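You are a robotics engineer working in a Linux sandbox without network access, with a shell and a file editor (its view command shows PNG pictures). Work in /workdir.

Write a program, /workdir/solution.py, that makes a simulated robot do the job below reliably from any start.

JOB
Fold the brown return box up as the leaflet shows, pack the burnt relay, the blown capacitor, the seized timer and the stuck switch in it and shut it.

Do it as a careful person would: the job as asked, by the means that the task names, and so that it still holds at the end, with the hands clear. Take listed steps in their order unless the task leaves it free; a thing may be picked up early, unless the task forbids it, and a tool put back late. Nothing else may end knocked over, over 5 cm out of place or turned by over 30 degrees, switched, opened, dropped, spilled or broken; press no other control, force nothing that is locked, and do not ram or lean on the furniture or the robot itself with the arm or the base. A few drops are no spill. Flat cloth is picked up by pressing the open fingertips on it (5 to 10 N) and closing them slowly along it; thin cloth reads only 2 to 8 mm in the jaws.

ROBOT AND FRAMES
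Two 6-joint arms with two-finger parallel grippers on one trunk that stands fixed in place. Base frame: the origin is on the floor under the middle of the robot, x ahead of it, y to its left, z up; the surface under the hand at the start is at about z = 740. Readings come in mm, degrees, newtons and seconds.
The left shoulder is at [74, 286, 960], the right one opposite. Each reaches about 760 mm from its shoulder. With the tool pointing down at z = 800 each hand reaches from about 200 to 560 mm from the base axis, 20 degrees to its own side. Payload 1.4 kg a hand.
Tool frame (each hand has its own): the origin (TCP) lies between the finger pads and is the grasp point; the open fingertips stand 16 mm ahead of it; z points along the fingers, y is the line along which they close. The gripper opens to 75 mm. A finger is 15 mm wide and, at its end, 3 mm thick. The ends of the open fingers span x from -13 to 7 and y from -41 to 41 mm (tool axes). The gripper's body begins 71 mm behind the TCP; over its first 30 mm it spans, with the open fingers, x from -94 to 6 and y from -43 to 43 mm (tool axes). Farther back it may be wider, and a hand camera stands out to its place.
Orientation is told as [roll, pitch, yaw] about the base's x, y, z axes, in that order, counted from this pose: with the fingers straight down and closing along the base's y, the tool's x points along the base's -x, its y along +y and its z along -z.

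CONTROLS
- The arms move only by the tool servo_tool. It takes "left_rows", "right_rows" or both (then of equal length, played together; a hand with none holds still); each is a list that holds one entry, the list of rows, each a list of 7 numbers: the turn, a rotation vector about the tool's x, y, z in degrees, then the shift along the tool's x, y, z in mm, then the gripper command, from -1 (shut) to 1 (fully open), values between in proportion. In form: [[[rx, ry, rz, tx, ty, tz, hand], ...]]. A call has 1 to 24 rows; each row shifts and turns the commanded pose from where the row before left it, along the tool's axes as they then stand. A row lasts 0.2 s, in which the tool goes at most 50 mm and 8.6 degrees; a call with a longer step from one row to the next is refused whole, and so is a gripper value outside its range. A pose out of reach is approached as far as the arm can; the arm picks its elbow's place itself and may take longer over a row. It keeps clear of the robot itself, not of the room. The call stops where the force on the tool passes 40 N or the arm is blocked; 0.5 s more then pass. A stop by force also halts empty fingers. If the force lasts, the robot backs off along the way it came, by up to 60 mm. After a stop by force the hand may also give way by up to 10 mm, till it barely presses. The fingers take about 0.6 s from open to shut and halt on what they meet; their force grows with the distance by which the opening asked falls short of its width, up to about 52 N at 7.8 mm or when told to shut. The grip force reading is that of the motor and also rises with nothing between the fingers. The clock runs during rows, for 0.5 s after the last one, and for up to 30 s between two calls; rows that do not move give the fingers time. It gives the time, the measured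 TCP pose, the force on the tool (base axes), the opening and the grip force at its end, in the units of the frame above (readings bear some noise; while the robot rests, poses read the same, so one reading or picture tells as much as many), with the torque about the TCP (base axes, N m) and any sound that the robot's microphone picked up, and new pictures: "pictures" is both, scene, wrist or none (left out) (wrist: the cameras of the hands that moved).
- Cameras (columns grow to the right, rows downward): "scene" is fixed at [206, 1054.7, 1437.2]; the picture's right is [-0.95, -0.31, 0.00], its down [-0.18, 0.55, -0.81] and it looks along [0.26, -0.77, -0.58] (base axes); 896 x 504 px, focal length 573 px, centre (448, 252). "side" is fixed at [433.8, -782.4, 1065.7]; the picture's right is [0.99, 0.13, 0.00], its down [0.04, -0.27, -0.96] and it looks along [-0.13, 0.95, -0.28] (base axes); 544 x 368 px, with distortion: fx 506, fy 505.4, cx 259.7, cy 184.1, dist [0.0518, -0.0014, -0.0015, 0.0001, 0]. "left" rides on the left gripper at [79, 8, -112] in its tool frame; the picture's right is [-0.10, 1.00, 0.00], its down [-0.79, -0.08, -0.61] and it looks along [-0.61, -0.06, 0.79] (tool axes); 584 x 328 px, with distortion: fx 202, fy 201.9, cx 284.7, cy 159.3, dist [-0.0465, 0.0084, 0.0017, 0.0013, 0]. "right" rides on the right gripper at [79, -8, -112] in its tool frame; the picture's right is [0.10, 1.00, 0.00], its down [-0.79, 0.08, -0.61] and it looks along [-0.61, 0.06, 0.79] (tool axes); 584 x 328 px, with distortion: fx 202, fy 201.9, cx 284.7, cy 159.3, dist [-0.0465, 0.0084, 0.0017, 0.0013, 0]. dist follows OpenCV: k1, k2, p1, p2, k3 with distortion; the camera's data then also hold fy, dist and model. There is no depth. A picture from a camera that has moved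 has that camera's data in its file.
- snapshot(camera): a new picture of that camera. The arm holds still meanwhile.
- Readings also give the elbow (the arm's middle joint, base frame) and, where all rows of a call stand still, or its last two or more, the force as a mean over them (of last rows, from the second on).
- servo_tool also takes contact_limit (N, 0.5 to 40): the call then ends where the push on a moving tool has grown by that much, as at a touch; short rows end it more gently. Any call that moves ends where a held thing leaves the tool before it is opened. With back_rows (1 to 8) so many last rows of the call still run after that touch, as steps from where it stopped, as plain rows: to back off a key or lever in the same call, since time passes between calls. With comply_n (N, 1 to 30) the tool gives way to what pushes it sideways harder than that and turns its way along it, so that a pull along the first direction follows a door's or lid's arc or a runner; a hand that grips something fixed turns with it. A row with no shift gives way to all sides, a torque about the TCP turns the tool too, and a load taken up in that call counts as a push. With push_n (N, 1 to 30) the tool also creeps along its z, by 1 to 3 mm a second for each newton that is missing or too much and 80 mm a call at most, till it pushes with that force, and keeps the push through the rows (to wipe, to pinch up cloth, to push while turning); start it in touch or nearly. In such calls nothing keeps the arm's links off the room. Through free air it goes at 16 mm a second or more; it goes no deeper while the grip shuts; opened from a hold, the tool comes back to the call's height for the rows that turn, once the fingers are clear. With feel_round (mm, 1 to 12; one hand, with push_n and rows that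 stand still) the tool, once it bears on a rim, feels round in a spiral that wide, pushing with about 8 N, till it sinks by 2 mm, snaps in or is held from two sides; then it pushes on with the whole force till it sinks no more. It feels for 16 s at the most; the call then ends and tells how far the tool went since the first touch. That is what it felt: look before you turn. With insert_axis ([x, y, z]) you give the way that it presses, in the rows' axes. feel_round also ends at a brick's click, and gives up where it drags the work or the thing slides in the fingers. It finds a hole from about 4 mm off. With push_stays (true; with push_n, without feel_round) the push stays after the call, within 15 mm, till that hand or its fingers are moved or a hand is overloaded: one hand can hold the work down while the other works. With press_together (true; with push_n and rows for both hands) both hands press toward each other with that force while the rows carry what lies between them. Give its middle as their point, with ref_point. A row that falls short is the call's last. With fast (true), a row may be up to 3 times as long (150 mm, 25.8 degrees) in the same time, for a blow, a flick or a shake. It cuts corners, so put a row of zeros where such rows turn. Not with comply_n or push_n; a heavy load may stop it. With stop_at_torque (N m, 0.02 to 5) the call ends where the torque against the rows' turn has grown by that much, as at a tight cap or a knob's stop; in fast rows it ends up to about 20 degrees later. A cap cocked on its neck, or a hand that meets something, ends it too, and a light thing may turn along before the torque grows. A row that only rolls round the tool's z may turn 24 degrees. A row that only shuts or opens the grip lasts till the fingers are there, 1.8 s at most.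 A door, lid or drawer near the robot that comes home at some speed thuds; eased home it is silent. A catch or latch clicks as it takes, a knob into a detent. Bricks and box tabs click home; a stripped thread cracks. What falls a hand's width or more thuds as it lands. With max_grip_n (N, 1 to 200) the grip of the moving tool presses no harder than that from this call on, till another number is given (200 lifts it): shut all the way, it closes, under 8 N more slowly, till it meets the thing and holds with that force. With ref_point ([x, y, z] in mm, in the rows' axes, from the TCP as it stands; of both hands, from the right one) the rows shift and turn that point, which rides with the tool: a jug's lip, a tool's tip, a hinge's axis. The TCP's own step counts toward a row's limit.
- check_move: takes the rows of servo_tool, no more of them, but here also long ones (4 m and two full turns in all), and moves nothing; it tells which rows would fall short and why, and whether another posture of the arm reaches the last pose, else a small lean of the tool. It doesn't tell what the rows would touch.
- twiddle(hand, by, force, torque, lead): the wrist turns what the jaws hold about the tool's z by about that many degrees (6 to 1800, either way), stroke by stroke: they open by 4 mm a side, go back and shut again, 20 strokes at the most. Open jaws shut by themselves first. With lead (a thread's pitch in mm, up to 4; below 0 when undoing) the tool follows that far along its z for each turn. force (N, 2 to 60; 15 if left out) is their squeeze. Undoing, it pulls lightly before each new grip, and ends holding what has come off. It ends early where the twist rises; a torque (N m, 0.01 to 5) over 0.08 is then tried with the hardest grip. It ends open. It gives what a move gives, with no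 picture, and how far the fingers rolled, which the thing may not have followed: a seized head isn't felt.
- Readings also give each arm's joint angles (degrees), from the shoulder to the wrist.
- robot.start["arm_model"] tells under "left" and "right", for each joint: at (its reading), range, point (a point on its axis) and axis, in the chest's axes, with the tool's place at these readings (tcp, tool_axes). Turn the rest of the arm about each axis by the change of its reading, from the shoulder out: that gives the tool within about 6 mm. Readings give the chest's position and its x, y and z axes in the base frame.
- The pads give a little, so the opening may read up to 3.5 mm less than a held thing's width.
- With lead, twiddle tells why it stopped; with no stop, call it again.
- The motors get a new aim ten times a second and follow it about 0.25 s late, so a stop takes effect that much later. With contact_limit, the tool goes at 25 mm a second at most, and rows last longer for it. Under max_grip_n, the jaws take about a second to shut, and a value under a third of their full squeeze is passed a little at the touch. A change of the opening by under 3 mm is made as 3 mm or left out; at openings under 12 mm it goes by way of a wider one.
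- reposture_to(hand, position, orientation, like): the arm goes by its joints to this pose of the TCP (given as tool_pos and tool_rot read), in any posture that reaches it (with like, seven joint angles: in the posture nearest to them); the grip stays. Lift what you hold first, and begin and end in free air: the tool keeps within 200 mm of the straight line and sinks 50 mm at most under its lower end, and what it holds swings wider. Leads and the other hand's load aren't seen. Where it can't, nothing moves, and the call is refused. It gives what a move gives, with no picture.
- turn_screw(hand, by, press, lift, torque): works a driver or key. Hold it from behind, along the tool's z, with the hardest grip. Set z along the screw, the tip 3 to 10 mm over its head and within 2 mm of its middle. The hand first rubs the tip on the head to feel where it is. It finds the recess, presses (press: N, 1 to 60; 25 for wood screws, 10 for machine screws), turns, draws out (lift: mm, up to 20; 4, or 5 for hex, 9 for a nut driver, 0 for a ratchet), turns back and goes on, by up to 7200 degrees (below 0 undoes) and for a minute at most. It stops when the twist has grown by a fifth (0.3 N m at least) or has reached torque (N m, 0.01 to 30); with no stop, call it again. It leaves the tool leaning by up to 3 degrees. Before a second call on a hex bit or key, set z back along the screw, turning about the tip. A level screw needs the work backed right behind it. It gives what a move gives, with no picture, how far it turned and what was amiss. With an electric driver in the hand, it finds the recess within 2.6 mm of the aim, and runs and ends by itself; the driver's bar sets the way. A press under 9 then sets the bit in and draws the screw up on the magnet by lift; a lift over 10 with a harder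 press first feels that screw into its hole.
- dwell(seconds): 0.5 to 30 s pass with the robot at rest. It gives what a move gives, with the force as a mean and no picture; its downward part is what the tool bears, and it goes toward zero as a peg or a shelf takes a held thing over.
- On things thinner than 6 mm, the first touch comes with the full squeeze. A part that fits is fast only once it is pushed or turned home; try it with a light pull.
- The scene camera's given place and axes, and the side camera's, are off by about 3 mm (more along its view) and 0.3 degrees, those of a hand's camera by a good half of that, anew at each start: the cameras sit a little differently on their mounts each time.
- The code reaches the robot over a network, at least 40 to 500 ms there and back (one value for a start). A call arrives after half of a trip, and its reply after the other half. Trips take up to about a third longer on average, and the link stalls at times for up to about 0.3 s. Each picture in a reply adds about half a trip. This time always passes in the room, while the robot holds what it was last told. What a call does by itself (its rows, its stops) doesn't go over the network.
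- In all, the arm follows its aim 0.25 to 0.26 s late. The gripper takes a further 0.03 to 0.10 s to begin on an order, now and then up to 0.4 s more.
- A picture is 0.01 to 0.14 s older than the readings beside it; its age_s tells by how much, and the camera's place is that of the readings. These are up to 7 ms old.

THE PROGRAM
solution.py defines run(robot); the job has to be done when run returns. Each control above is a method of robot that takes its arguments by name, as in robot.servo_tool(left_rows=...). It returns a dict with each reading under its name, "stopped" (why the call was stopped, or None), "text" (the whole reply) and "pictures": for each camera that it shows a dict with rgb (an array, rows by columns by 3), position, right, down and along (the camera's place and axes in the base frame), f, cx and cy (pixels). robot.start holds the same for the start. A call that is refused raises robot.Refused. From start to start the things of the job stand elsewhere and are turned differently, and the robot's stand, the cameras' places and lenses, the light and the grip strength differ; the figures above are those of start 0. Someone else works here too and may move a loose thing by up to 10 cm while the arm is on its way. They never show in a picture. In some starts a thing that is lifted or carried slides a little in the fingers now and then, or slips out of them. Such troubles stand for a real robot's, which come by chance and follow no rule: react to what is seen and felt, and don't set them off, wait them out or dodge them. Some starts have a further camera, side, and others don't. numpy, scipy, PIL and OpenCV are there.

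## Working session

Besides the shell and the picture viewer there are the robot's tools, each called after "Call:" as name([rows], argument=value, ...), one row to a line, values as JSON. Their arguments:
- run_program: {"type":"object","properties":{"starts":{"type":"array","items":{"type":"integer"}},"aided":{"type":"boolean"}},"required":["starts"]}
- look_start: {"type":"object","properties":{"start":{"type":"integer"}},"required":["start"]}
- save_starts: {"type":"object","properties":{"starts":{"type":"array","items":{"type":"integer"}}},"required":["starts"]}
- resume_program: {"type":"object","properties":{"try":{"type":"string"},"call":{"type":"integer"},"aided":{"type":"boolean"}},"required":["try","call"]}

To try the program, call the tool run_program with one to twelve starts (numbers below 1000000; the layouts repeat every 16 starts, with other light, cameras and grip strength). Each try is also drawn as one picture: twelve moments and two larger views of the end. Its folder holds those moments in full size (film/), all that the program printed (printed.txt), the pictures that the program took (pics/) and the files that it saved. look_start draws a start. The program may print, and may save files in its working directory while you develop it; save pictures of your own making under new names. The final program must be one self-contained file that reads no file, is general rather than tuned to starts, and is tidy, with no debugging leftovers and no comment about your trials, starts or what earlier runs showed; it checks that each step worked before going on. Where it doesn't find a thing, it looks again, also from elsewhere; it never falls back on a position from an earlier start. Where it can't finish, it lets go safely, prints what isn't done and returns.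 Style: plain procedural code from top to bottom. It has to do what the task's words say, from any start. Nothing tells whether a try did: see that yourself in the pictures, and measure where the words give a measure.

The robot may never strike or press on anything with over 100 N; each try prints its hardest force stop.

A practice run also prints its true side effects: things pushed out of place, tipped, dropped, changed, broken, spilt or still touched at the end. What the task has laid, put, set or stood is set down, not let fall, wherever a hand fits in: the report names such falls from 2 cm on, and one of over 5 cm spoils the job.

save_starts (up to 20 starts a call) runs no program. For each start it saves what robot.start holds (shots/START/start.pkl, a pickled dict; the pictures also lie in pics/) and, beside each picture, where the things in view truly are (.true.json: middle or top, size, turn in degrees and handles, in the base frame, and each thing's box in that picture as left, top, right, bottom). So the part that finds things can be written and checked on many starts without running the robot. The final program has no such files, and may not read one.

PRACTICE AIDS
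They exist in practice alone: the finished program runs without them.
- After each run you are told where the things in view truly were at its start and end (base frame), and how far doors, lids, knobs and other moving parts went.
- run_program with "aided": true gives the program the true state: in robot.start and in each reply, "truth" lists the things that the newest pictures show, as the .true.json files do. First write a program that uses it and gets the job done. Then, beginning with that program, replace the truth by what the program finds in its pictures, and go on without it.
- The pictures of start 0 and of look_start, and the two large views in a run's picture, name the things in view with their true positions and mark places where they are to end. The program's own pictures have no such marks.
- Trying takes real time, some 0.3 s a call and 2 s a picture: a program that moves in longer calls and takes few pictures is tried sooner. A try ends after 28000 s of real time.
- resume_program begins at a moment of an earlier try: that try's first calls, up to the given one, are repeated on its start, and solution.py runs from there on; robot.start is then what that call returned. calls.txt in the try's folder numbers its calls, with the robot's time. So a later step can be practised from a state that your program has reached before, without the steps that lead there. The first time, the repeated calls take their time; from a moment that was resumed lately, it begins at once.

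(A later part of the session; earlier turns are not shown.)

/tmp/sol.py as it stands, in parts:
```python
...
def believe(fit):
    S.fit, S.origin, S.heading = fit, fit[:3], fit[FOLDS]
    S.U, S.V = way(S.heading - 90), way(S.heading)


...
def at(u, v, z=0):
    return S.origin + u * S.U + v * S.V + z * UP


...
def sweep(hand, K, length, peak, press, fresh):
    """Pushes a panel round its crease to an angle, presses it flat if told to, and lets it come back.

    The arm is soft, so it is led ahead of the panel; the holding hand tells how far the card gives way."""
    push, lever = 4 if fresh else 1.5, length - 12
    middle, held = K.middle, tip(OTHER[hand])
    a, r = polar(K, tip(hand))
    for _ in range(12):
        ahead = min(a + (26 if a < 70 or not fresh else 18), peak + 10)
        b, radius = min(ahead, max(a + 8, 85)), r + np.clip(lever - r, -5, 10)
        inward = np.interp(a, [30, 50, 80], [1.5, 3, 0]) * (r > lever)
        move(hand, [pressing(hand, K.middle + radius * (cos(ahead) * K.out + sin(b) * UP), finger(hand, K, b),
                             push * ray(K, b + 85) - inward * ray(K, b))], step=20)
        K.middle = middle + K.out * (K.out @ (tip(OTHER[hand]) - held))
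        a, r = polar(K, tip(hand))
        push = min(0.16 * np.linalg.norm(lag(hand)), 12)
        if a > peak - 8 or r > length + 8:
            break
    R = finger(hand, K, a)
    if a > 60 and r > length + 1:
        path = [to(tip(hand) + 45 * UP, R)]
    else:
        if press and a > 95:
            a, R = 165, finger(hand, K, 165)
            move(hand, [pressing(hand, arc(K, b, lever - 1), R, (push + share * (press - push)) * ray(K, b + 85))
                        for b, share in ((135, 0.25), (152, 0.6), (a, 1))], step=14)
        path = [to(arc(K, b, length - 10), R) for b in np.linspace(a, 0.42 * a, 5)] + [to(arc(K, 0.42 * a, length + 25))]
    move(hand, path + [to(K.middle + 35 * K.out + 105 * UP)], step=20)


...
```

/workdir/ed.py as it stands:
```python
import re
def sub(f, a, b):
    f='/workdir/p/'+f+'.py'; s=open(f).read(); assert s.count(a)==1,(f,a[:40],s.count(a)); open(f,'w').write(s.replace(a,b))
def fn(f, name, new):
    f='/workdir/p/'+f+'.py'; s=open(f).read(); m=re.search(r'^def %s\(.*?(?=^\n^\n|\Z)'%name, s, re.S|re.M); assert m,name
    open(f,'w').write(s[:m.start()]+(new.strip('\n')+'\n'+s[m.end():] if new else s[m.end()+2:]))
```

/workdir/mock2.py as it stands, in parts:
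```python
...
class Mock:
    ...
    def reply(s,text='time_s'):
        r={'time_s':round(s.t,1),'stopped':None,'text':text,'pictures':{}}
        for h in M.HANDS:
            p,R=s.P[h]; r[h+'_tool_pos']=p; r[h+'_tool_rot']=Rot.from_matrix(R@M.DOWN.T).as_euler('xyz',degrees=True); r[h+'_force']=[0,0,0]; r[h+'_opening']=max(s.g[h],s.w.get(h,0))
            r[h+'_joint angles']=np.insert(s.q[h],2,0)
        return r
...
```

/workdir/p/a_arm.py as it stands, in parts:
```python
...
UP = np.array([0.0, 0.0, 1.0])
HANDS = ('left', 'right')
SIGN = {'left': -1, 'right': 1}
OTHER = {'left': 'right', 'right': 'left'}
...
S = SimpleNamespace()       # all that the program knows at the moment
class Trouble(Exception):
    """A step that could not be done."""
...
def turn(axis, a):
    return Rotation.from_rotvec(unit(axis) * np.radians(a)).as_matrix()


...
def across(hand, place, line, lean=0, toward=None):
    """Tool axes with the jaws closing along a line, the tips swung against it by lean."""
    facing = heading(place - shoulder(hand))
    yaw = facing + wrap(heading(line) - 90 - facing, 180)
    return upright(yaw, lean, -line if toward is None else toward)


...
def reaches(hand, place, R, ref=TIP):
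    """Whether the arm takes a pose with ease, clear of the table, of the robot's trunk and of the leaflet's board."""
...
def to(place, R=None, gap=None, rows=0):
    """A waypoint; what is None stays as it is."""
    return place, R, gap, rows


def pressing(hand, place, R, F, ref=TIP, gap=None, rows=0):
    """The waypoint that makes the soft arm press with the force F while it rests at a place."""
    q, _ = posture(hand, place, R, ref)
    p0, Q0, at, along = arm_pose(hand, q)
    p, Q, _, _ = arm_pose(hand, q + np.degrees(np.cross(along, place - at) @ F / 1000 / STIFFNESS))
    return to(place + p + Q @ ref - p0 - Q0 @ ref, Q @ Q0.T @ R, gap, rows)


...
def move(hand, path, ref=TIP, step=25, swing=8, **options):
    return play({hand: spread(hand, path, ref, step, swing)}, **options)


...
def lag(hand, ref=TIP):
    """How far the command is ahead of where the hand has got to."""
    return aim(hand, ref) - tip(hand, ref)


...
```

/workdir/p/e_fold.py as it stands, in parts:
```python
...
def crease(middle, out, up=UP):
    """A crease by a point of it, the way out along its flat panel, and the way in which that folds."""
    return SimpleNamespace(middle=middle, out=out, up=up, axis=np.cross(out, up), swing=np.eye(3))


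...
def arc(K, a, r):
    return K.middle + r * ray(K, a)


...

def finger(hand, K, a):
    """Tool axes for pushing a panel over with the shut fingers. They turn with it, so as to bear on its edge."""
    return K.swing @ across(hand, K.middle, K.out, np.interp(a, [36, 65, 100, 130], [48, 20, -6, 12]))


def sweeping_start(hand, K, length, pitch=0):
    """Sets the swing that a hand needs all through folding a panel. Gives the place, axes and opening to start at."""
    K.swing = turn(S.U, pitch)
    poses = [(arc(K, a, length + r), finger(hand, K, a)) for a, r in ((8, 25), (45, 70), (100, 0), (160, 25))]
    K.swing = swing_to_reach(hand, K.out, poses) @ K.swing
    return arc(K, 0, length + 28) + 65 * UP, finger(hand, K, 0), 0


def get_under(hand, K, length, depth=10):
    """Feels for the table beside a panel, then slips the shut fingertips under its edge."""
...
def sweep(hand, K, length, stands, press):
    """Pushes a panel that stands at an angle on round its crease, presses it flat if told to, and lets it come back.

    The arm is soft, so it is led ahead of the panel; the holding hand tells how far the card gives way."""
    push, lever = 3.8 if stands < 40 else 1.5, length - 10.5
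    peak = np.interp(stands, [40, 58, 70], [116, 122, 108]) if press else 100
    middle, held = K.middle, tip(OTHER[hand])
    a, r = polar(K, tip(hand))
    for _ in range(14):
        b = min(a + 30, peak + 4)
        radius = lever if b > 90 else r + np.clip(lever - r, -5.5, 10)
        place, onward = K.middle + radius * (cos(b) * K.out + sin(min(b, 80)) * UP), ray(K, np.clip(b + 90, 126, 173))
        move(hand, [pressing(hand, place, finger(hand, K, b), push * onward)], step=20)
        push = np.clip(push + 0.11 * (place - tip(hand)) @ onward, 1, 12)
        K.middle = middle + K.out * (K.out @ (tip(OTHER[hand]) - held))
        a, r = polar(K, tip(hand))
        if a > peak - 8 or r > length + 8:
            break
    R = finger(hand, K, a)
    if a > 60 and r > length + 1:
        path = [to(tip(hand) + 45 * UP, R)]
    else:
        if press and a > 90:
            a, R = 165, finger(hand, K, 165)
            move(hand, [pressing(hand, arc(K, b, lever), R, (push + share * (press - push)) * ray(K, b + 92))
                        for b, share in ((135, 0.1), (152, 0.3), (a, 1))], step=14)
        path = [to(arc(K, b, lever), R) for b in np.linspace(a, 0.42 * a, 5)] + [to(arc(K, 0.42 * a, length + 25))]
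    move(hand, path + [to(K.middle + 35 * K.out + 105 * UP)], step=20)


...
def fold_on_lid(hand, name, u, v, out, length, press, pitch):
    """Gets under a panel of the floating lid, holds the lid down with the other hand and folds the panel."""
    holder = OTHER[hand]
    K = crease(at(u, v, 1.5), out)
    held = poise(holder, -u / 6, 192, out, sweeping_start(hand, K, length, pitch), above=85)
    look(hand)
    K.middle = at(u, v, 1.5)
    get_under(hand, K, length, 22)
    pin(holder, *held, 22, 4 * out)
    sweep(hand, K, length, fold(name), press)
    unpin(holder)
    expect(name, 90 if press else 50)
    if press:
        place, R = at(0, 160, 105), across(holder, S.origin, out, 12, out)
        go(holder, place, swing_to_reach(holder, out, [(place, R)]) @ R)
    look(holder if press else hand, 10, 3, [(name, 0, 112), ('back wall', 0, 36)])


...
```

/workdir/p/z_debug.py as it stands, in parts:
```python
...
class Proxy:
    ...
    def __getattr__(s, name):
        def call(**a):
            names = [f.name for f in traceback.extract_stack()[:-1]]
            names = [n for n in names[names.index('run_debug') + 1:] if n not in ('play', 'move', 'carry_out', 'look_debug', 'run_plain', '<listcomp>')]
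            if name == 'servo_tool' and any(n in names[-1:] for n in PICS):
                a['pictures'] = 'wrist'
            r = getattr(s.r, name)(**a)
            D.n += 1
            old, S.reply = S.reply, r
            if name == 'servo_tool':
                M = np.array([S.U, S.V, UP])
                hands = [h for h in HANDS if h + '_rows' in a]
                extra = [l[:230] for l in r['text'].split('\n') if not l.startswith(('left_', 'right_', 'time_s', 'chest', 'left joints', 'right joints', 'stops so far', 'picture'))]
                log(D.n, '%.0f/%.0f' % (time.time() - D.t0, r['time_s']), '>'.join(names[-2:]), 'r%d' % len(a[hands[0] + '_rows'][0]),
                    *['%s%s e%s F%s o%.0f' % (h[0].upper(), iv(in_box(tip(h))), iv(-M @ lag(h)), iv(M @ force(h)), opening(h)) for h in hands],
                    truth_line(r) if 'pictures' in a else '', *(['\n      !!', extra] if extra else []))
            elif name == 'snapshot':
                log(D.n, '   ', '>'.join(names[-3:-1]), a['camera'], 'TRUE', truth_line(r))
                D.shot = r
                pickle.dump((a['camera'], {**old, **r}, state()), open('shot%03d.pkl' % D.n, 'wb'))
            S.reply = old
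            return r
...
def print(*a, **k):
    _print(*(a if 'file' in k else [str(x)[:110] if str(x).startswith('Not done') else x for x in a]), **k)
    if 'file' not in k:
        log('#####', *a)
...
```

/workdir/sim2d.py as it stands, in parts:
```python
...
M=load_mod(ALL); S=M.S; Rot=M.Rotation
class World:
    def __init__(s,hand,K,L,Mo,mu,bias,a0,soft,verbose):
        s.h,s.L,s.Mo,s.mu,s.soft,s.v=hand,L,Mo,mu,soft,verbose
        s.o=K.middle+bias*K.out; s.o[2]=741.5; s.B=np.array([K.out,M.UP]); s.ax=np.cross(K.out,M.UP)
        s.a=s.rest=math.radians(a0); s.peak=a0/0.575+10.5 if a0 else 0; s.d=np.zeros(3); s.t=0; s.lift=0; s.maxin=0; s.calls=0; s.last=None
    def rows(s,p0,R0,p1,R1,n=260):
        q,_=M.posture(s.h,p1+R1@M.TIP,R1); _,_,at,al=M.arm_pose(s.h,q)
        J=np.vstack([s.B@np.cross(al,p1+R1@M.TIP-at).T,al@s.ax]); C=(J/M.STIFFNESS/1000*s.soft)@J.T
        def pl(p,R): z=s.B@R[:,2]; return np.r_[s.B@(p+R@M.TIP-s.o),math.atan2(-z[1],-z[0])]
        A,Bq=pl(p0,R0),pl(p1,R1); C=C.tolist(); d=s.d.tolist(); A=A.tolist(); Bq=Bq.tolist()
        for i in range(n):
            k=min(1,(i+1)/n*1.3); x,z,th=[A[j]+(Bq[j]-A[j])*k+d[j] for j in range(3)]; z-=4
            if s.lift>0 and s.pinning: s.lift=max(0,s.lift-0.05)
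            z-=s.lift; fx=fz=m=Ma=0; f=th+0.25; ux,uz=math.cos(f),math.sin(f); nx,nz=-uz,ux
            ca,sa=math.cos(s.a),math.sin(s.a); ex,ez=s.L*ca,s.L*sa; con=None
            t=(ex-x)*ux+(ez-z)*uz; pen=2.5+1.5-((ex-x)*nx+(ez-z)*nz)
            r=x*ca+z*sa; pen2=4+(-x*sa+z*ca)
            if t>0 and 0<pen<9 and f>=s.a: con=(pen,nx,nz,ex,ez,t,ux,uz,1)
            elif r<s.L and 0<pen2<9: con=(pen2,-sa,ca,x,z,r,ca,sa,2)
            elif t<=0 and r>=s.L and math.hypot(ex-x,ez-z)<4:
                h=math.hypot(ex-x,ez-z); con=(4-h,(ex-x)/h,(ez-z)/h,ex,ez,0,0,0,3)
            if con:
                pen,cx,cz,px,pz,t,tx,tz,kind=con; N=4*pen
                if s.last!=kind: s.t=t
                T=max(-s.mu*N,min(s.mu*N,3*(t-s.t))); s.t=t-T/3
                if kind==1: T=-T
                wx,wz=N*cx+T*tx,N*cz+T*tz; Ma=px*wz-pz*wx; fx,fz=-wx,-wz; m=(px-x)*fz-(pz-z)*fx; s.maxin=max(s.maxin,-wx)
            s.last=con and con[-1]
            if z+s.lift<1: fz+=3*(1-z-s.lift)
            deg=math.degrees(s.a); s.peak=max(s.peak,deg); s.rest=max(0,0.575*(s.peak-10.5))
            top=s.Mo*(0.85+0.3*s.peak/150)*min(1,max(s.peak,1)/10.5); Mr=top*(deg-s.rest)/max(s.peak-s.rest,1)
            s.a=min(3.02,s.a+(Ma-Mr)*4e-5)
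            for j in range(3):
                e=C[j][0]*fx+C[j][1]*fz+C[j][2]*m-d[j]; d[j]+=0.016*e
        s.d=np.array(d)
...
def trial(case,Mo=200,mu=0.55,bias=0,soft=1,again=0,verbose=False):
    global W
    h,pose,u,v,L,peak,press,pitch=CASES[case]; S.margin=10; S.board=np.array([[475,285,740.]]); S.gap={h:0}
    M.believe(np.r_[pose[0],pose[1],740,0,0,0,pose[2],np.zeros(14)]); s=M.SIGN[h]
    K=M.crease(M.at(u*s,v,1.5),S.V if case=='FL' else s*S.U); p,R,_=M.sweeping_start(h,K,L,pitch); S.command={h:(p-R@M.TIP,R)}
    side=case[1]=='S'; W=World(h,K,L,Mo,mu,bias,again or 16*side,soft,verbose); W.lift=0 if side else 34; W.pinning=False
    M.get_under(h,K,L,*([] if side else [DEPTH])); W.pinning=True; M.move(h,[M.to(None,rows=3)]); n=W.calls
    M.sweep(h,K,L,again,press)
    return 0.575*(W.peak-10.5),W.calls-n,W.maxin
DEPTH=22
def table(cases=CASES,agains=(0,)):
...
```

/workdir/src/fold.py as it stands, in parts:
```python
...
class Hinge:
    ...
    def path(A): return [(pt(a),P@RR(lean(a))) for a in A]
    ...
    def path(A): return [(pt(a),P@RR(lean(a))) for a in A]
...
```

Call:
resume_program(try="055_start104", call=374, aided=true)

```text
start 104: the program ran to its end; ended at 759 s after 49 calls; force stops 0; side effects: none; picture: runs/062_start104/film.png
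truly, at the start (base frame, mm): brown return box middle [312.0, 97.0, 741.0], turned -94.0 degrees; burnt relay middle [457.0, -112.0, 750.0], turned 40.0 degrees; brown return box inside top [314.0, 97.0, 743.0], turned -94.0 degrees; blown capacitor middle [372.0, -146.0, 750.0], turned 150.0 degrees; seized timer middle [378.0, -219.0, 751.0], turned -89.0 degrees; stuck switch middle [259.0, -134.0, 750.0], turned 139.0 degrees; brown return box back wall middle [418.0, 89.0, 741.0], turned to -0.0 degrees (shut 90.0, open 0.0); brown return box right side middle [303.0, -18.0, 741.0], turned to 0.0 degrees (shut 90.0, open 0.0); brown return box front wall middle [206.0, 106.0, 741.0], turned to -0.0 degrees (shut 90.0, open 0.0); brown return box left side middle [321.0, 213.0, 741.0], turned to 0.0 degrees (shut 90.0, open 0.0); brown return box wall top middle [178.0, 108.0, 741.0], turned to -0.0 degrees (shut 90.0, open 0.0); brown return box right back ear middle [409.0, -26.0, 741.0], turned to 0.0 degrees (shut 90.0, open 0.0); brown return box left back ear middle [426.0, 205.0, 741.0], turned to 0.0 degrees (shut 90.0, open 0.0); brown return box right front ear middle [196.0, -10.0, 741.0], turned to -0.0 degrees (shut 90.0, open 0.0); brown return box left front ear middle [214.0, 221.0, 741.0], turned to -0.0 degrees (shut 90.0, open 0.0); brown return box inner wall middle [151.0, 110.0, 741.0], turned to -0.0 degrees (shut 90.0, open 0.0)
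truly, at the end (base frame, mm): brown return box middle [318.0, -85.0, 741.0], turned -74.0 degrees; burnt relay middle [542.0, -331.0, 750.0], turned -3.0 degrees; brown return box inside top [320.0, -85.0, 743.0], turned -74.0 degrees; blown capacitor middle [622.0, -260.0, 750.0], turned 176.0 degrees; seized timer middle [550.0, -261.0, 751.0], turned -4.0 degrees; stuck switch middle [625.0, -331.0, 750.0], turned -3.0 degrees; brown return box right side middle [344.0, -173.0, 766.0], turned to 90.8 degrees (shut 90.0, open 0.0); brown return box wall top middle [243.0, -107.0, 791.0], turned to 89.6 degrees (shut 90.0, open 0.0); brown return box front wall middle [240.0, -108.0, 766.0], turned to 89.4 degrees (shut 90.0, open 0.0); brown return box inner wall middle [247.0, -106.0, 766.0], turned to 89.6 degrees (shut 90.0, open 0.0); brown return box right back ear middle [414.0, -124.0, 766.0], turned to 85.1 degrees (shut 90.0, open 0.0); leaflet middle [610.0, 567.0, 873.0], turned -78.0 degrees
truly, parts that move: brown return box back wall turns from 90 (shut) to 0 (open) degrees: -0 at the start, -0 to 15.7 on the way, 15.6 at the end; brown return box right side turns from 90 (shut) to 0 (open) degrees: 0 at the start, 0 to 90.8 on the way, 90.8 at the end; brown return box front wall turns from 90 (shut) to 0 (open) degrees: -0 at the start, -0 to 89.4 on the way, 89.4 at the end; brown return box left side turns from 90 (shut) to 0 (open) degrees: 0 at the start, 0 to 90.9 on the way, 90.9 at the end; brown return box wall top turns from 90 (shut) to 0 (open) degrees: -0 at the start, -0 to 89.6 on the way, 89.6 at the end; brown return box right back ear turns from 90 (shut) to 0 (open) degrees: 0 at the start, 0 to 85.2 on the way, 85.1 at the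 end; brown return box left back ear turns from 90 (shut) to 0 (open) degrees: 0 at the start, 0 to 86.9 on the way, 86.8 at the end; brown return box right front ear turns from 90 (shut) to 0 (open) degrees: -0 at the start, -0 to -0 on the way, -0 at the end
Trouble when trying to fold the left wing: the left wing does not stand.
Not done: fold the left wing, fold the flap.
13:374/82s FAILED  real 345
```

```bash
cd /workdir && ./lg 062 | cut -c1-200; cat lg
```

```text
===== 13 fold the left wing after call 374
378 r: RS=91 RBe=85 WT=90 IW=90 FW=89 BW=16 LBe=87 RW=96 LS=91 box(318,-37,741,-4) |   box(314,-32,740,-2) 0.89
379 take_wall R(90,-1,27) e(-3,3,2) F(1,0,1) o40
380 grip R(91,-2,25) e(-2,2,-1) F(0,0,0) o2
381 slide R(118,36,29) e(-2,0,0) F(2,-3,0) o2
383 r:  box(326,-67,741,14) |   box(319,-65,741,16) 0.91
385 r:  box(326,-67,741,14) |   box(331,-68,740,15) 0.84
386 l:  box(326,-67,741,14) |   box(328,-70,741,15) 0.24
387 get_under L(-158,213,2) e(-4,2,16) F(-3,-3,5)
388 get_under L(-110,220,10) e(-9,0,5) F(-1,-1,0)
389 pin R(8,193,0) e(-21,76,85) F(3,-2,21)
390 sweep L(-115,219,27) e(-18,-7,-16) F(1,0,0)
391 sweep L(-78,224,50) e(-5,-1,3) F(-3,-5,0)
392 sweep L(-69,221,39) e(-6,0,3) F(-4,-3,1)
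393 sweep L(-65,207,1) e(14,28,46) F(-5,-3,12)
394 sweep L(-125,217,106) e(-4,-2,-1) F(2,2,-1)
397 r: LW=7 box(324,-73,741,14) |  LW=6 box(332,-68,740,16) 0.86
399 r:  box(324,-73,741,14) |   box(330,-74,738,15) 0.49
400 l:  box(324,-73,741,14) |   box(328,-74,741,15) 0.13
401 get_under L(-160,213,2) e(-4,4,16) F(-3,-1,5)
402 get_under L(-110,220,10) e(-8,0,4) F(-1,-2,0)
403 pin R(10,195,0) e(-19,78,86) F(3,0,22)
404 sweep L(-118,217,15) e(-21,-10,-29) F(-1,1,-4)
405 sweep L(-84,228,59) e(-5,-1,3) F(1,0,0)
406 sweep L(-123,216,108) e(-1,-4,1) F(3,2,0)
409 r: LW=12 box(321,-79,741,15) |  BW=21 LW=7 box(329,-72,739,16) 0.87
411 r:  box(321,-79,741,15) |  BW=21 LW=7 box(328,-78,738,16) 0.41
412 l:  box(321,-79,741,15) |  BW=21 LW=7 box(325,-80,741,16) 0.13
413 get_under L(-161,215,2) e(-5,4,16) F(-3,-2,6)
414 get_under L(-110,220,8) e(-8,0,3) F(-1,-2,1)
415 pin R(10,196,0) e(-17,78,85) F(3,0,22)
416 sweep L(-118,217,17) e(-22,-10,-27) F(-1,1,-3)
417 sweep L(-85,226,53) e(-8,-3,-2) F(-1,-2,-1)
418 sweep L(-124,217,109) e(-2,-2,2) F(3,2,1)
421 r:  box(318,-85,741,16) |  BW=21 box(326,-77,739,17) 0.90
##### Trouble when trying to fold the left wing: the left wing does not stand.
##### Not done: fold the left wing, fold the flap.
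##### 13:374/82s FAILED  real 345

#!/usr/bin/env python3
"""lg TRY FROM TO [all|brief]: compact log"""
import sys,re,glob
d=sorted(glob.glob(f'/workdir/runs/{sys.argv[1]}*'))[0]; lo,hi=(int(sys.argv[2]),int(sys.argv[3])) if len(sys.argv)>3 else (0,9999); mode=sys.argv[-1]
head=''; ch={}
L=open(d+'/log.txt').read().split('\n'); n=0; last={}; true={}
def angles(l): return {k:int(v) for k,v in re.findall(r'\b([A-Z]{2,3}e?)=(-?\d+)',l)}
for i,l in enumerate(L):
    m=re.match(r'(\d+) ',l)
    if m: n=int(m[1])
    flagged=i+1<len(L) and '!!' in L[i+1]
    show=lo<=n<=hi
    if ' TRUE' in l and m:
        true=angles(l); ch={k:v for k,v in true.items() if abs(v-last.get(k,0))>2}; last.update(ch); box=re.search(r'box\S+ t\S+',l); box=box[0] if box else ''
        head=f"{n} {l.split(' TRUE')[0].split()[-1][0]}: "+' '.join(f'{k}={v}' for k,v in ch.items())+' '+box.replace(' t0','')
        continue
    if not show: continue
    if 'FIT' in l or 'LOCATE' in l:
        f=angles(l); uns=re.findall(r"\('([a-z ]+)'",l)
        bad={k:v for k,v in f.items() if (k in true and abs(v-true[k])>4) or (uns and k in ch)}
        b=re.search(r'box\S+',l)[0]; g=re.search(r'good (\S+)',l)
        if mode!='brief' or uns or not g or float(g[1])<0.8: print(head,'|',' '.join(l.split()[:3]) if 'LOCATE' in l else 'failed' if 'failed' in l else '',' '.join(f'{k}={v}' for k,v in bad.items()),b,g[1] if g else '')
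        continue
    if m and ' r' in l:
        name=l.split()[2].split('>')[-1]
        if not flagged and mode!='all' and (mode=='brief' or name in ('go','unpin','go_both','release')): continue
        l=f"{n} {name} "+' '.join(l.split()[4:])
        l=l.replace('-0,','0,').replace('-0)','0)').replace(' o0','')
    elif l.strip().startswith(('PARTS','SPOTS','PUSH')) and mode=='brief': continue
    print(re.sub(r'\(the readings are from.*|; the commanded.*| cpu [\d.]+|approached as far as the arm can','',l.strip())[:200])
```

```bash
cd /workdir && python3 - <<'E'
s=open('sim2d.py').read()
s=s.replace("f=th+0.25;","f=th+s.wedge;").replace("s.calls=0; s.last=None","s.calls=0; s.last=None; s.wedge=0.25+0.35*np.degrees(Rot.from_matrix(K.swing).magnitude())/57.3; s.tx=None")
s=s.replace("            if z+s.lift<1: fz+=3*(1-z-s.lift)\n","""            if z+s.lift<1:
                N=3*(1-z-s.lift); fz+=N
                if s.tx is None: s.tx=x
                T=max(-0.5*N,min(0.5*N,3*(x-s.tx))); s.tx=x-T/3; fx-=T
            else: s.tx=None
""")
s=s.replace("W.pinning=True; M.move(h,[M.to(None,rows=3)])","ANCHOR and not side and ANCHOR(h,K); W.pinning=True; M.move(h,[M.to(None,rows=3)])").replace("DEPTH=22","DEPTH=17; ANCHOR=None")
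open('sim2d.py','w').write(s)
E
cat > t30.py <<'E'
import sim2d
from sim2d import *
def tab(cases,again=0):
    for c in cases:
        out=[]
        for Mo,mu,soft in ((130,0.4,1),(170,0.4,1),(220,0.4,1),(170,0.25,1),(170,0.7,1),(170,0.4,1.2),(170,0.4,0.8)):
            out.append(' '.join('%2.0f'%trial(c,Mo,mu,b,soft,again)[0] for b in (-10,-6,-2,2,6)))
        print(c,again,' | '.join(out),'calls %d in %.0f N'%trial(c,170,again=again)[1:],flush=True)
if __name__=='__main__':
    print(trial('LW',170,0.4,-4,verbose=True)); tab(('LW','RW','LS','FL'))
E
python3 t30.py
```

```text
   tip [70.  -0.6] lag [  5.9 -14.6] wing 0 contact None t 0
   tip [28.   0.5] lag [-4.   1.9] wing 1 contact 1 t 36
   tip [28.3 -0.3] lag [-4.3  2.7] wing 31 contact 1 t 23
   tip [30.2 11.9] lag [-16.   28.2] wing 36 contact 1 t 13
   tip [19.6 23.9] lag [-24.5  26.9] wing 63 contact 1 t 13
   tip [ 2.9 30.1] lag [-29.5  13.5] wing 95 contact 1 t 13
   tip [-6.  30.6] lag [-35.5  13.1] wing 106 contact 2 t 31
   tip [-7.8 30.4] lag [-38.7  15.8] wing 109 contact 2 t 31
   tip [-30.9   3.2] lag [ 30.8 -53.2] wing 173 contact 2 t 31
   tip [ 39.  100.4] lag [0. 4.] wing 93 contact None t 26
(93.45662112446745, 7, 5.92861128994577)
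LW 0 56 57 93 93 93 | 54 55 93 93 69 | 54 56 93 93 68 | 54 55 93 66 67 | 54 93 93 93 93 | 56 57 93 93 68 | 56 93 93 93 93 calls 7 in 6 N
RW 0 54 93 93 93 93 | 54 54 93 93 68 | 53 55 93 67 68 | 54 54 93 66 67 | 54 55 93 93 93 | 54 57 93 93 68 | 54 93 93 93 93 calls 7 in 5 N
LS 0 93 93 93 93 93 | 54 93 93 69 93 | 53 93 93 93 69 | 53 93 93 93 93 | 93 93 93 93 71 | 93 93 93 93 69 | 55 93 93 93 93 calls 7 in 6 N
FL 0 51 54 55 56 60 | 52 54 56 58 59 | 42 49 51 58 58 | 52 54 56 58 58 | 51 54 56 57 60 | 48 53 54 58 58 | 50 53 54 58 59 calls 5 in 5 N
```

```bash
cd /workdir && python3 - <<'E'
from ed import *
fn('e_fold','finger','''def finger(hand, K, a):
    """Tool axes for pushing a panel over with the shut fingers. They turn with it, so as to bear on its edge."""
    return turn(K.axis, -np.interp(a, [36, 65, 100, 130], [48, 20, -6, 12])) @ K.swing @ across(hand, K.middle, K.out)
''')
fn('e_fold','sweeping_start','''def sweeping_start(hand, K, length, pitch=0):
    """Sets the swing that a hand needs all through folding a panel. Gives the place, axes and opening to start at."""
    for swing in sorted(range(-40, 41, 5), key=abs):
        K.swing = turn(S.U, pitch) @ turn(K.out, swing)
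        if all(reaches(hand, arc(K, a, length + r), finger(hand, K, a)) for a, r in ((8, 25), (35, 70), (100, 0), (160, 25))):
            return arc(K, 0, length + 28) + 65 * UP, finger(hand, K, 0), 0
    raise Trouble('the %s hand cannot reach its work' % hand)
''')
sub('e_fold','''    get_under(hand, K, length, 22)
''','''    get_under(hand, K, length, 16)
    move(hand, [pressing(hand, arc(K, 0, length - 21) + lag(hand) * [1, 1, 0], finger(hand, K, 0), -7 * UP - 1.5 * out)], step=12)
''')
sub('z_debug',"hands = [h for h in HANDS if h + '_rows' in a]","hands = [h for h in HANDS if h + '_rows' in a]\n                hands += [OTHER[hands[0]]] * (names[-2:] == ['fold_on_lid', 'pin'])")
E
python3 - <<'E'
import sys; sys.path.insert(0,'/workdir')
import os; os.chdir('/workdir')
import sim2d
from t30 import *
sim2d.DEPTH=16
sim2d.ANCHOR=lambda h,K: M.move(h,[M.pressing(h,M.arc(K,0,21)+M.lag(h)*[1,1,0],M.finger(h,K,0),-7*M.UP-1.5*K.out)],step=12)
print(trial('LW',200,0.4,-4,verbose=True)); tab(('LW','RW','LS','FL'))
out=[]
for h,st,u,v,L,pitch in (('left',(318,-66,18),86.7,220,42,18),('right',(310,-30,0),86.7,220,42,18),('left',(400,-10,0),91.5,0,49,0),('right',(400,-10,0),91.5,0,49,0),('left',(388,-170,90),0,283.7,40,0)):
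    o=[]
    for d in ((0,0,0),(28,0,0),(-28,0,0),(0,35,0),(0,-35,0),(0,0,11),(0,0,-11)):
        p=np.add(st,d); M.believe(np.r_[p[0],p[1],740,0,0,0,p[2],np.zeros(14)]); s=M.SIGN[h]; K=M.crease(M.at(u*s,v,1.5),S.V if u==0 else s*S.U)
        try: M.sweeping_start(h,K,L,pitch); o.append('%2.0f'%np.degrees(Rot.from_matrix(K.swing).magnitude()))
        except M.Trouble: o.append('--')
    out.append(' '.join(o))
print(' | '.join(out))
E
python3 build.py 055:13 last=14 tries=1
```

```text
   tip [70.  -0.6] lag [  6.  -15.2] wing 0 contact None t 0
   tip [28.5  0.5] lag [-3.5  1.9] wing 1 contact 1 t 36
   tip [27.5 -2.7] lag [ 10.8 -34. ] wing 1 contact 1 t 40
   tip [27.8 -3.6] lag [ 10.6 -33.1] wing 30 contact 1 t 26
   tip [33.3  6.6] lag [-17.2  30.3] wing 28 contact 1 t 14
   tip [27.2 16.3] lag [-23.1  33.3] wing 46 contact 1 t 14
   tip [14.4 26.7] lag [-31.5  26.1] wing 74 contact 1 t 14
   tip [-0.9 30. ] lag [-36.3  10.7] wing 103 contact 1 t 14
   tip [-5.6 30.4] lag [-42.   15.5] wing 105 contact 2 t 31
   tip [-7.5 30.2] lag [-45.3  18.3] wing 108 contact 2 t 31
   tip [-30.6   3.4] lag [ 27.4 -51.7] wing 173 contact 2 t 31
   tip [ 39.  100.4] lag [0. 4.] wing 93 contact None t 26
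(93.45662112446745, 8, 6.854309964838465)
LW 0 54 93 93 69 93 | 55 56 93 93 93 | 54 54 93 93 68 | 55 55 93 66 67 | 55 56 93 93 93 | 54 57 93 93 68 | 54 55 93 69 70 calls 7 in 7 N
RW 0 54 93 93 69 93 | 55 56 93 93 93 | 53 54 93 93 67 | 55 56 93 93 67 | 55 93 93 93 93 | 54 56 93 67 68 | 54 93 93 69 69 calls 7 in 6 N
LS 0 93 93 93 93 93 | 55 93 93 69 93 | 53 93 93 93 69 | 53 93 93 93 93 | 93 93 93 93 93 | 93 93 93 93 69 | 55 93 93 93 93 calls 7 in 6 N
FL 0 46 49 57 58 60 | 53 54 56 58 58 | 52 53 55 58 59 | 52 54 56 58 59 | 52 54 55 58 60 | 43 49 51 58 58 | 42 47 56 58 59 calls 5 in 5 N
18 23 18 18 18 18 23 | 18 18 18 18 18 18 18 |  5 10  0  5  0  0 20 |  0  0  0  0  0  0  0 |  5 10  0  5  0  0 30
resume 055_start104 call 374 t 666.4
1994 lines
```

```bash
cd /workdir && python3 - <<'E'
from ed import *
sub('e_fold',"radius = lever if b > 90 else r + np.clip(lever - r, -5.5, 10)","radius = lever if b > 90 else r + np.clip(lever - max(60 - b, 0) / 5 - r, -5.5, 10)")
E
cat > t31.py <<'E'
import sim2d
from t30 import *
sim2d.DEPTH=16
sim2d.ANCHOR=lambda h,K: M.move(h,[M.pressing(h,M.arc(K,0,21)+M.lag(h)*[1,1,0],M.finger(h,K,0),-7*M.UP-1.5*K.out)],step=12)
print(trial('LW',200,0.4,-4,verbose=True)); tab(('LW','RW','LS','FL'))
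E
python3 t31.py; python3 build.py 055:13 last=14 tries=1
```

```text
   tip [70.  -0.6] lag [  6.  -15.2] wing 0 contact None t 0
   tip [28.5  0.5] lag [-3.5  1.9] wing 1 contact 1 t 36
   tip [27.5 -2.7] lag [ 10.8 -34. ] wing 1 contact 1 t 40
   tip [27.8 -3.6] lag [ 10.6 -33.1] wing 30 contact 1 t 26
   tip [28.   1.9] lag [-19.1  32.6] wing 32 contact 1 t 22
   tip [24.2 11.7] lag [-19.   34.3] wing 43 contact 1 t 19
   tip [17.2 22.8] lag [-30.8  31.3] wing 68 contact 1 t 17
   tip [ 2.4 27.3] lag [-36.8  17. ] wing 97 contact 1 t 17
   tip [-5.7 30.7] lag [-43.   15.8] wing 105 contact 2 t 31
   tip [-8.5 30.4] lag [-45.4  18.7] wing 110 contact 2 t 31
   tip [-30.9   3.4] lag [ 27.8 -51.7] wing 173 contact 2 t 31
   tip [ 39.  100.4] lag [0. 4.] wing 93 contact None t 26
(93.45662112446745, 8, 7.041860544475333)
LW 0 54 93 93 69 93 | 55 93 93 93 93 | 54 56 93 93 68 | 55 56 62 93 67 | 54 93 93 93 93 | 54 93 93 93 68 | 54 93 93 69 70 calls 7 in 7 N
RW 0 54 93 93 69 93 | 55 93 93 93 93 | 54 55 93 93 67 | 55 56 57 93 67 | 54 93 93 93 93 | 54 93 93 93 68 | 54 93 93 69 69 calls 7 in 6 N
LS 0 93 93 93 93 93 | 93 93 93 69 93 | 53 93 93 93 69 | 53 93 93 93 93 | 93 93 93 93 71 | 53 93 93 93 69 | 55 93 93 93 93 calls 7 in 7 N
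FL 0 46 49 57 58 60 | 51 53 55 56 58 | 51 53 55 58 58 | 51 54 56 59 59 | 49 50 56 58 60 | 51 53 55 58 58 | 51 54 56 58 59 calls 6 in 5 N
resume 055_start104 call 374 t 666.4
1994 lines
```

Call:
resume_program(try="055_start104", call=374, aided=true)

```text
start 104: the program ran to its end; ended at 766 s after 51 calls; force stops 0; side effects: none; picture: runs/063_start104/film.png
truly, at the start (base frame, mm): brown return box middle [312.0, 97.0, 741.0], turned -94.0 degrees; burnt relay middle [457.0, -112.0, 750.0], turned 40.0 degrees; brown return box inside top [314.0, 97.0, 743.0], turned -94.0 degrees; blown capacitor middle [372.0, -146.0, 750.0], turned 150.0 degrees; seized timer middle [378.0, -219.0, 751.0], turned -89.0 degrees; stuck switch middle [259.0, -134.0, 750.0], turned 139.0 degrees; brown return box back wall middle [418.0, 89.0, 741.0], turned to -0.0 degrees (shut 90.0, open 0.0); brown return box right side middle [303.0, -18.0, 741.0], turned to 0.0 degrees (shut 90.0, open 0.0); brown return box front wall middle [206.0, 106.0, 741.0], turned to -0.0 degrees (shut 90.0, open 0.0); brown return box left side middle [321.0, 213.0, 741.0], turned to 0.0 degrees (shut 90.0, open 0.0); brown return box wall top middle [178.0, 108.0, 741.0], turned to -0.0 degrees (shut 90.0, open 0.0); brown return box right back ear middle [409.0, -26.0, 741.0], turned to 0.0 degrees (shut 90.0, open 0.0); brown return box left back ear middle [426.0, 205.0, 741.0], turned to 0.0 degrees (shut 90.0, open 0.0); brown return box right front ear middle [196.0, -10.0, 741.0], turned to -0.0 degrees (shut 90.0, open 0.0); brown return box left front ear middle [214.0, 221.0, 741.0], turned to -0.0 degrees (shut 90.0, open 0.0); brown return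 box inner wall middle [151.0, 110.0, 741.0], turned to -0.0 degrees (shut 90.0, open 0.0)
truly, at the end (base frame, mm): brown return box middle [387.0, -172.0, 741.0], turned -4.0 degrees; burnt relay middle [542.0, -331.0, 750.0], turned -3.0 degrees; brown return box inside top [387.0, -170.0, 743.0], turned -4.0 degrees; blown capacitor middle [622.0, -260.0, 750.0], turned 176.0 degrees; seized timer middle [550.0, -261.0, 751.0], turned -4.0 degrees; stuck switch middle [625.0, -331.0, 750.0], turned -3.0 degrees; brown return box wall top middle [381.0, -250.0, 791.0], turned to 89.6 degrees (shut 90.0, open 0.0); brown return box front wall middle [381.0, -254.0, 766.0], turned to 89.4 degrees (shut 90.0, open 0.0); brown return box inner wall middle [381.0, -247.0, 766.0], turned to 89.6 degrees (shut 90.0, open 0.0); brown return box left side middle [296.0, -165.0, 766.0], turned to 90.9 degrees (shut 90.0, open 0.0); brown return box right front ear middle [443.0, -255.0, 766.0], turned to 89.6 degrees (shut 90.0, open 0.0); brown return box left back ear middle [330.0, -88.0, 766.0], turned to 86.6 degrees (shut 90.0, open 0.0); brown return box right side middle [478.0, -179.0, 766.0], turned to 91.0 degrees (shut 90.0, open 0.0); brown return box lid flap middle [409.0, 113.0, 810.0], turned to 50.8 degrees (shut 90.0, open 0.0); brown return box right back ear middle [457.0, -97.0, 765.0], turned to 85.1 degrees (shut 90.0, open 0.0); brown return box back wall middle [395.0, -67.0, 748.0], turned to 14.8 degrees (shut 90.0, open 0.0)
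truly, parts that move: brown return box back wall turns from 90 (shut) to 0 (open) degrees: -0 at the start, -0 to 15.5 on the way, 14.8 at the end; brown return box right side turns from 90 (shut) to 0 (open) degrees: 0 at the start, 0 to 91 on the way, 91 at the end; brown return box front wall turns from 90 (shut) to 0 (open) degrees: -0 at the start, -0 to 89.4 on the way, 89.4 at the end; brown return box left side turns from 90 (shut) to 0 (open) degrees: 0 at the start, 0 to 90.9 on the way, 90.9 at the end; brown return box wall top turns from 90 (shut) to 0 (open) degrees: -0 at the start, -0 to 89.6 on the way, 89.6 at the end; brown return box right back ear turns from 90 (shut) to 0 (open) degrees: 0 at the start, 0 to 85.2 on the way, 85.1 at the end; brown return box left back ear turns from 90 (shut) to 0 (open) degrees: 0 at the start, 0 to 86.9 on the way, 86.6 at the end; brown return box right front ear turns from 90 (shut) to 0 (open) degrees: -0 at the start, -0 to 89.6 on the way, 89.6 at the end
The box is folded, packed and shut.
13:374/48s 14:401/42s  real 355
```

```bash
cd /workdir; ./lg 063 | cut -c1-200
```

```text
===== 13 fold the left wing after call 374
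378 r: RS=91 RBe=85 WT=90 IW=90 FW=89 BW=16 LBe=87 RW=96 LS=91 box(318,-37,741,-4) |   box(314,-32,740,-2) 0.89
379 take_wall R(90,0,27) e(-3,3,2) F(1,0,2) o40
380 grip R(91,-2,25) e(-2,2,-1) F(0,-1,0) o2
381 slide R(118,36,29) e(-2,-1,0) F(0,-1,0) o2
382 settle R(120,37,28) e(-2,0,0) F(1,0,-1) o2
384 r:  box(326,-68,741,14) |   box(320,-66,741,16) 0.93
386 r:  box(326,-68,741,14) |   box(332,-70,740,15) 0.86
387 l:  box(326,-68,741,14) |   box(333,-71,741,15) 0.08
388 get_under L(-158,209,2) e(-5,2,16) F(-3,-4,5)
389 get_under L(-115,221,10) e(-8,2,5) F(-1,-1,0)
390 fold_on_lid L(-117,217,0) e(0,24,36) F(-5,-1,9)
391 pin R(8,190,0) e(-20,76,85) F(3,2,19) L(-117,217,0) e(0,24,36) F(-2,-1,8)
392 sweep L(-115,217,9) e(-23,-10,-30) F(-2,1,-6)
393 sweep L(-110,216,20) e(-29,-12,-33) F(-1,1,-5)
394 sweep L(-97,215,32) e(-34,-13,-24) F(-6,-2,-3)
395 sweep L(-78,219,39) e(-36,-6,-5) F(-6,-5,0)
396 sweep L(-68,219,37) e(-32,-5,-11) F(1,3,0)
397 sweep L(-55,217,6) e(24,39,53) F(-3,-2,12)
398 sweep L(-124,218,105) e(-2,-2,-2) F(0,-2,-1)
401 r: LW=93 box(326,-70,741,14) |  BW=20 LW=92 box(335,-66,740,16) 0.81
===== 14 fold the flap after call 401
404 r:  box(326,-70,741,14) |  BW=20 box(326,-69,739,16) 0.78
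405 take_wall R(90,1,28) e(-4,3,0) F(1,2,1) o40
406 grip R(92,0,25) e(-2,2,-2) F(1,0,0) o2
407 slide R(139,121,28) e(0,1,-2) F(0,-1,-1) o2
409 r:  box(387,-172,741,86) |  BW=20 box(390,-171,738,87) 0.87
411 r:  box(387,-172,741,86) |  BW=20 box(390,-165,741,87) 0.46
412 l:  box(387,-172,741,86) |  BW=20 box(394,-172,742,86) 0.52
413 get_under L(-6,352,3) e(-1,5,12) F(-2,1,5)
414 get_under L(-2,310,9) e(-2,7,2) F(1,0,0)
415 fold_on_lid L(-5,310,2) e(6,7,22) F(0,5,8)
416 pin R(-9,199,0) e(35,48,67) F(-1,-4,22) L(-5,310,2) e(6,7,22) F(0,5,7)
417 sweep L(-5,307,14) e(-7,14,-15) F(2,1,-4)
418 sweep L(-7,301,27) e(-10,19,-13) F(0,3,-5)
419 sweep L(-8,286,33) e(-13,23,-7) F(-4,5,-2)
420 sweep L(-8,278,33) e(-14,26,-4) F(0,3,-2)
421 sweep L(-4,323,109) e(-3,5,1) F(-1,0,-1)
423 l: FL=51 box(387,-172,741,86) |  FL=49 box(395,-173,741,87) 0.67
##### The box is folded, packed and shut.
##### 13:374/48s 14:401/42s  real 355
```

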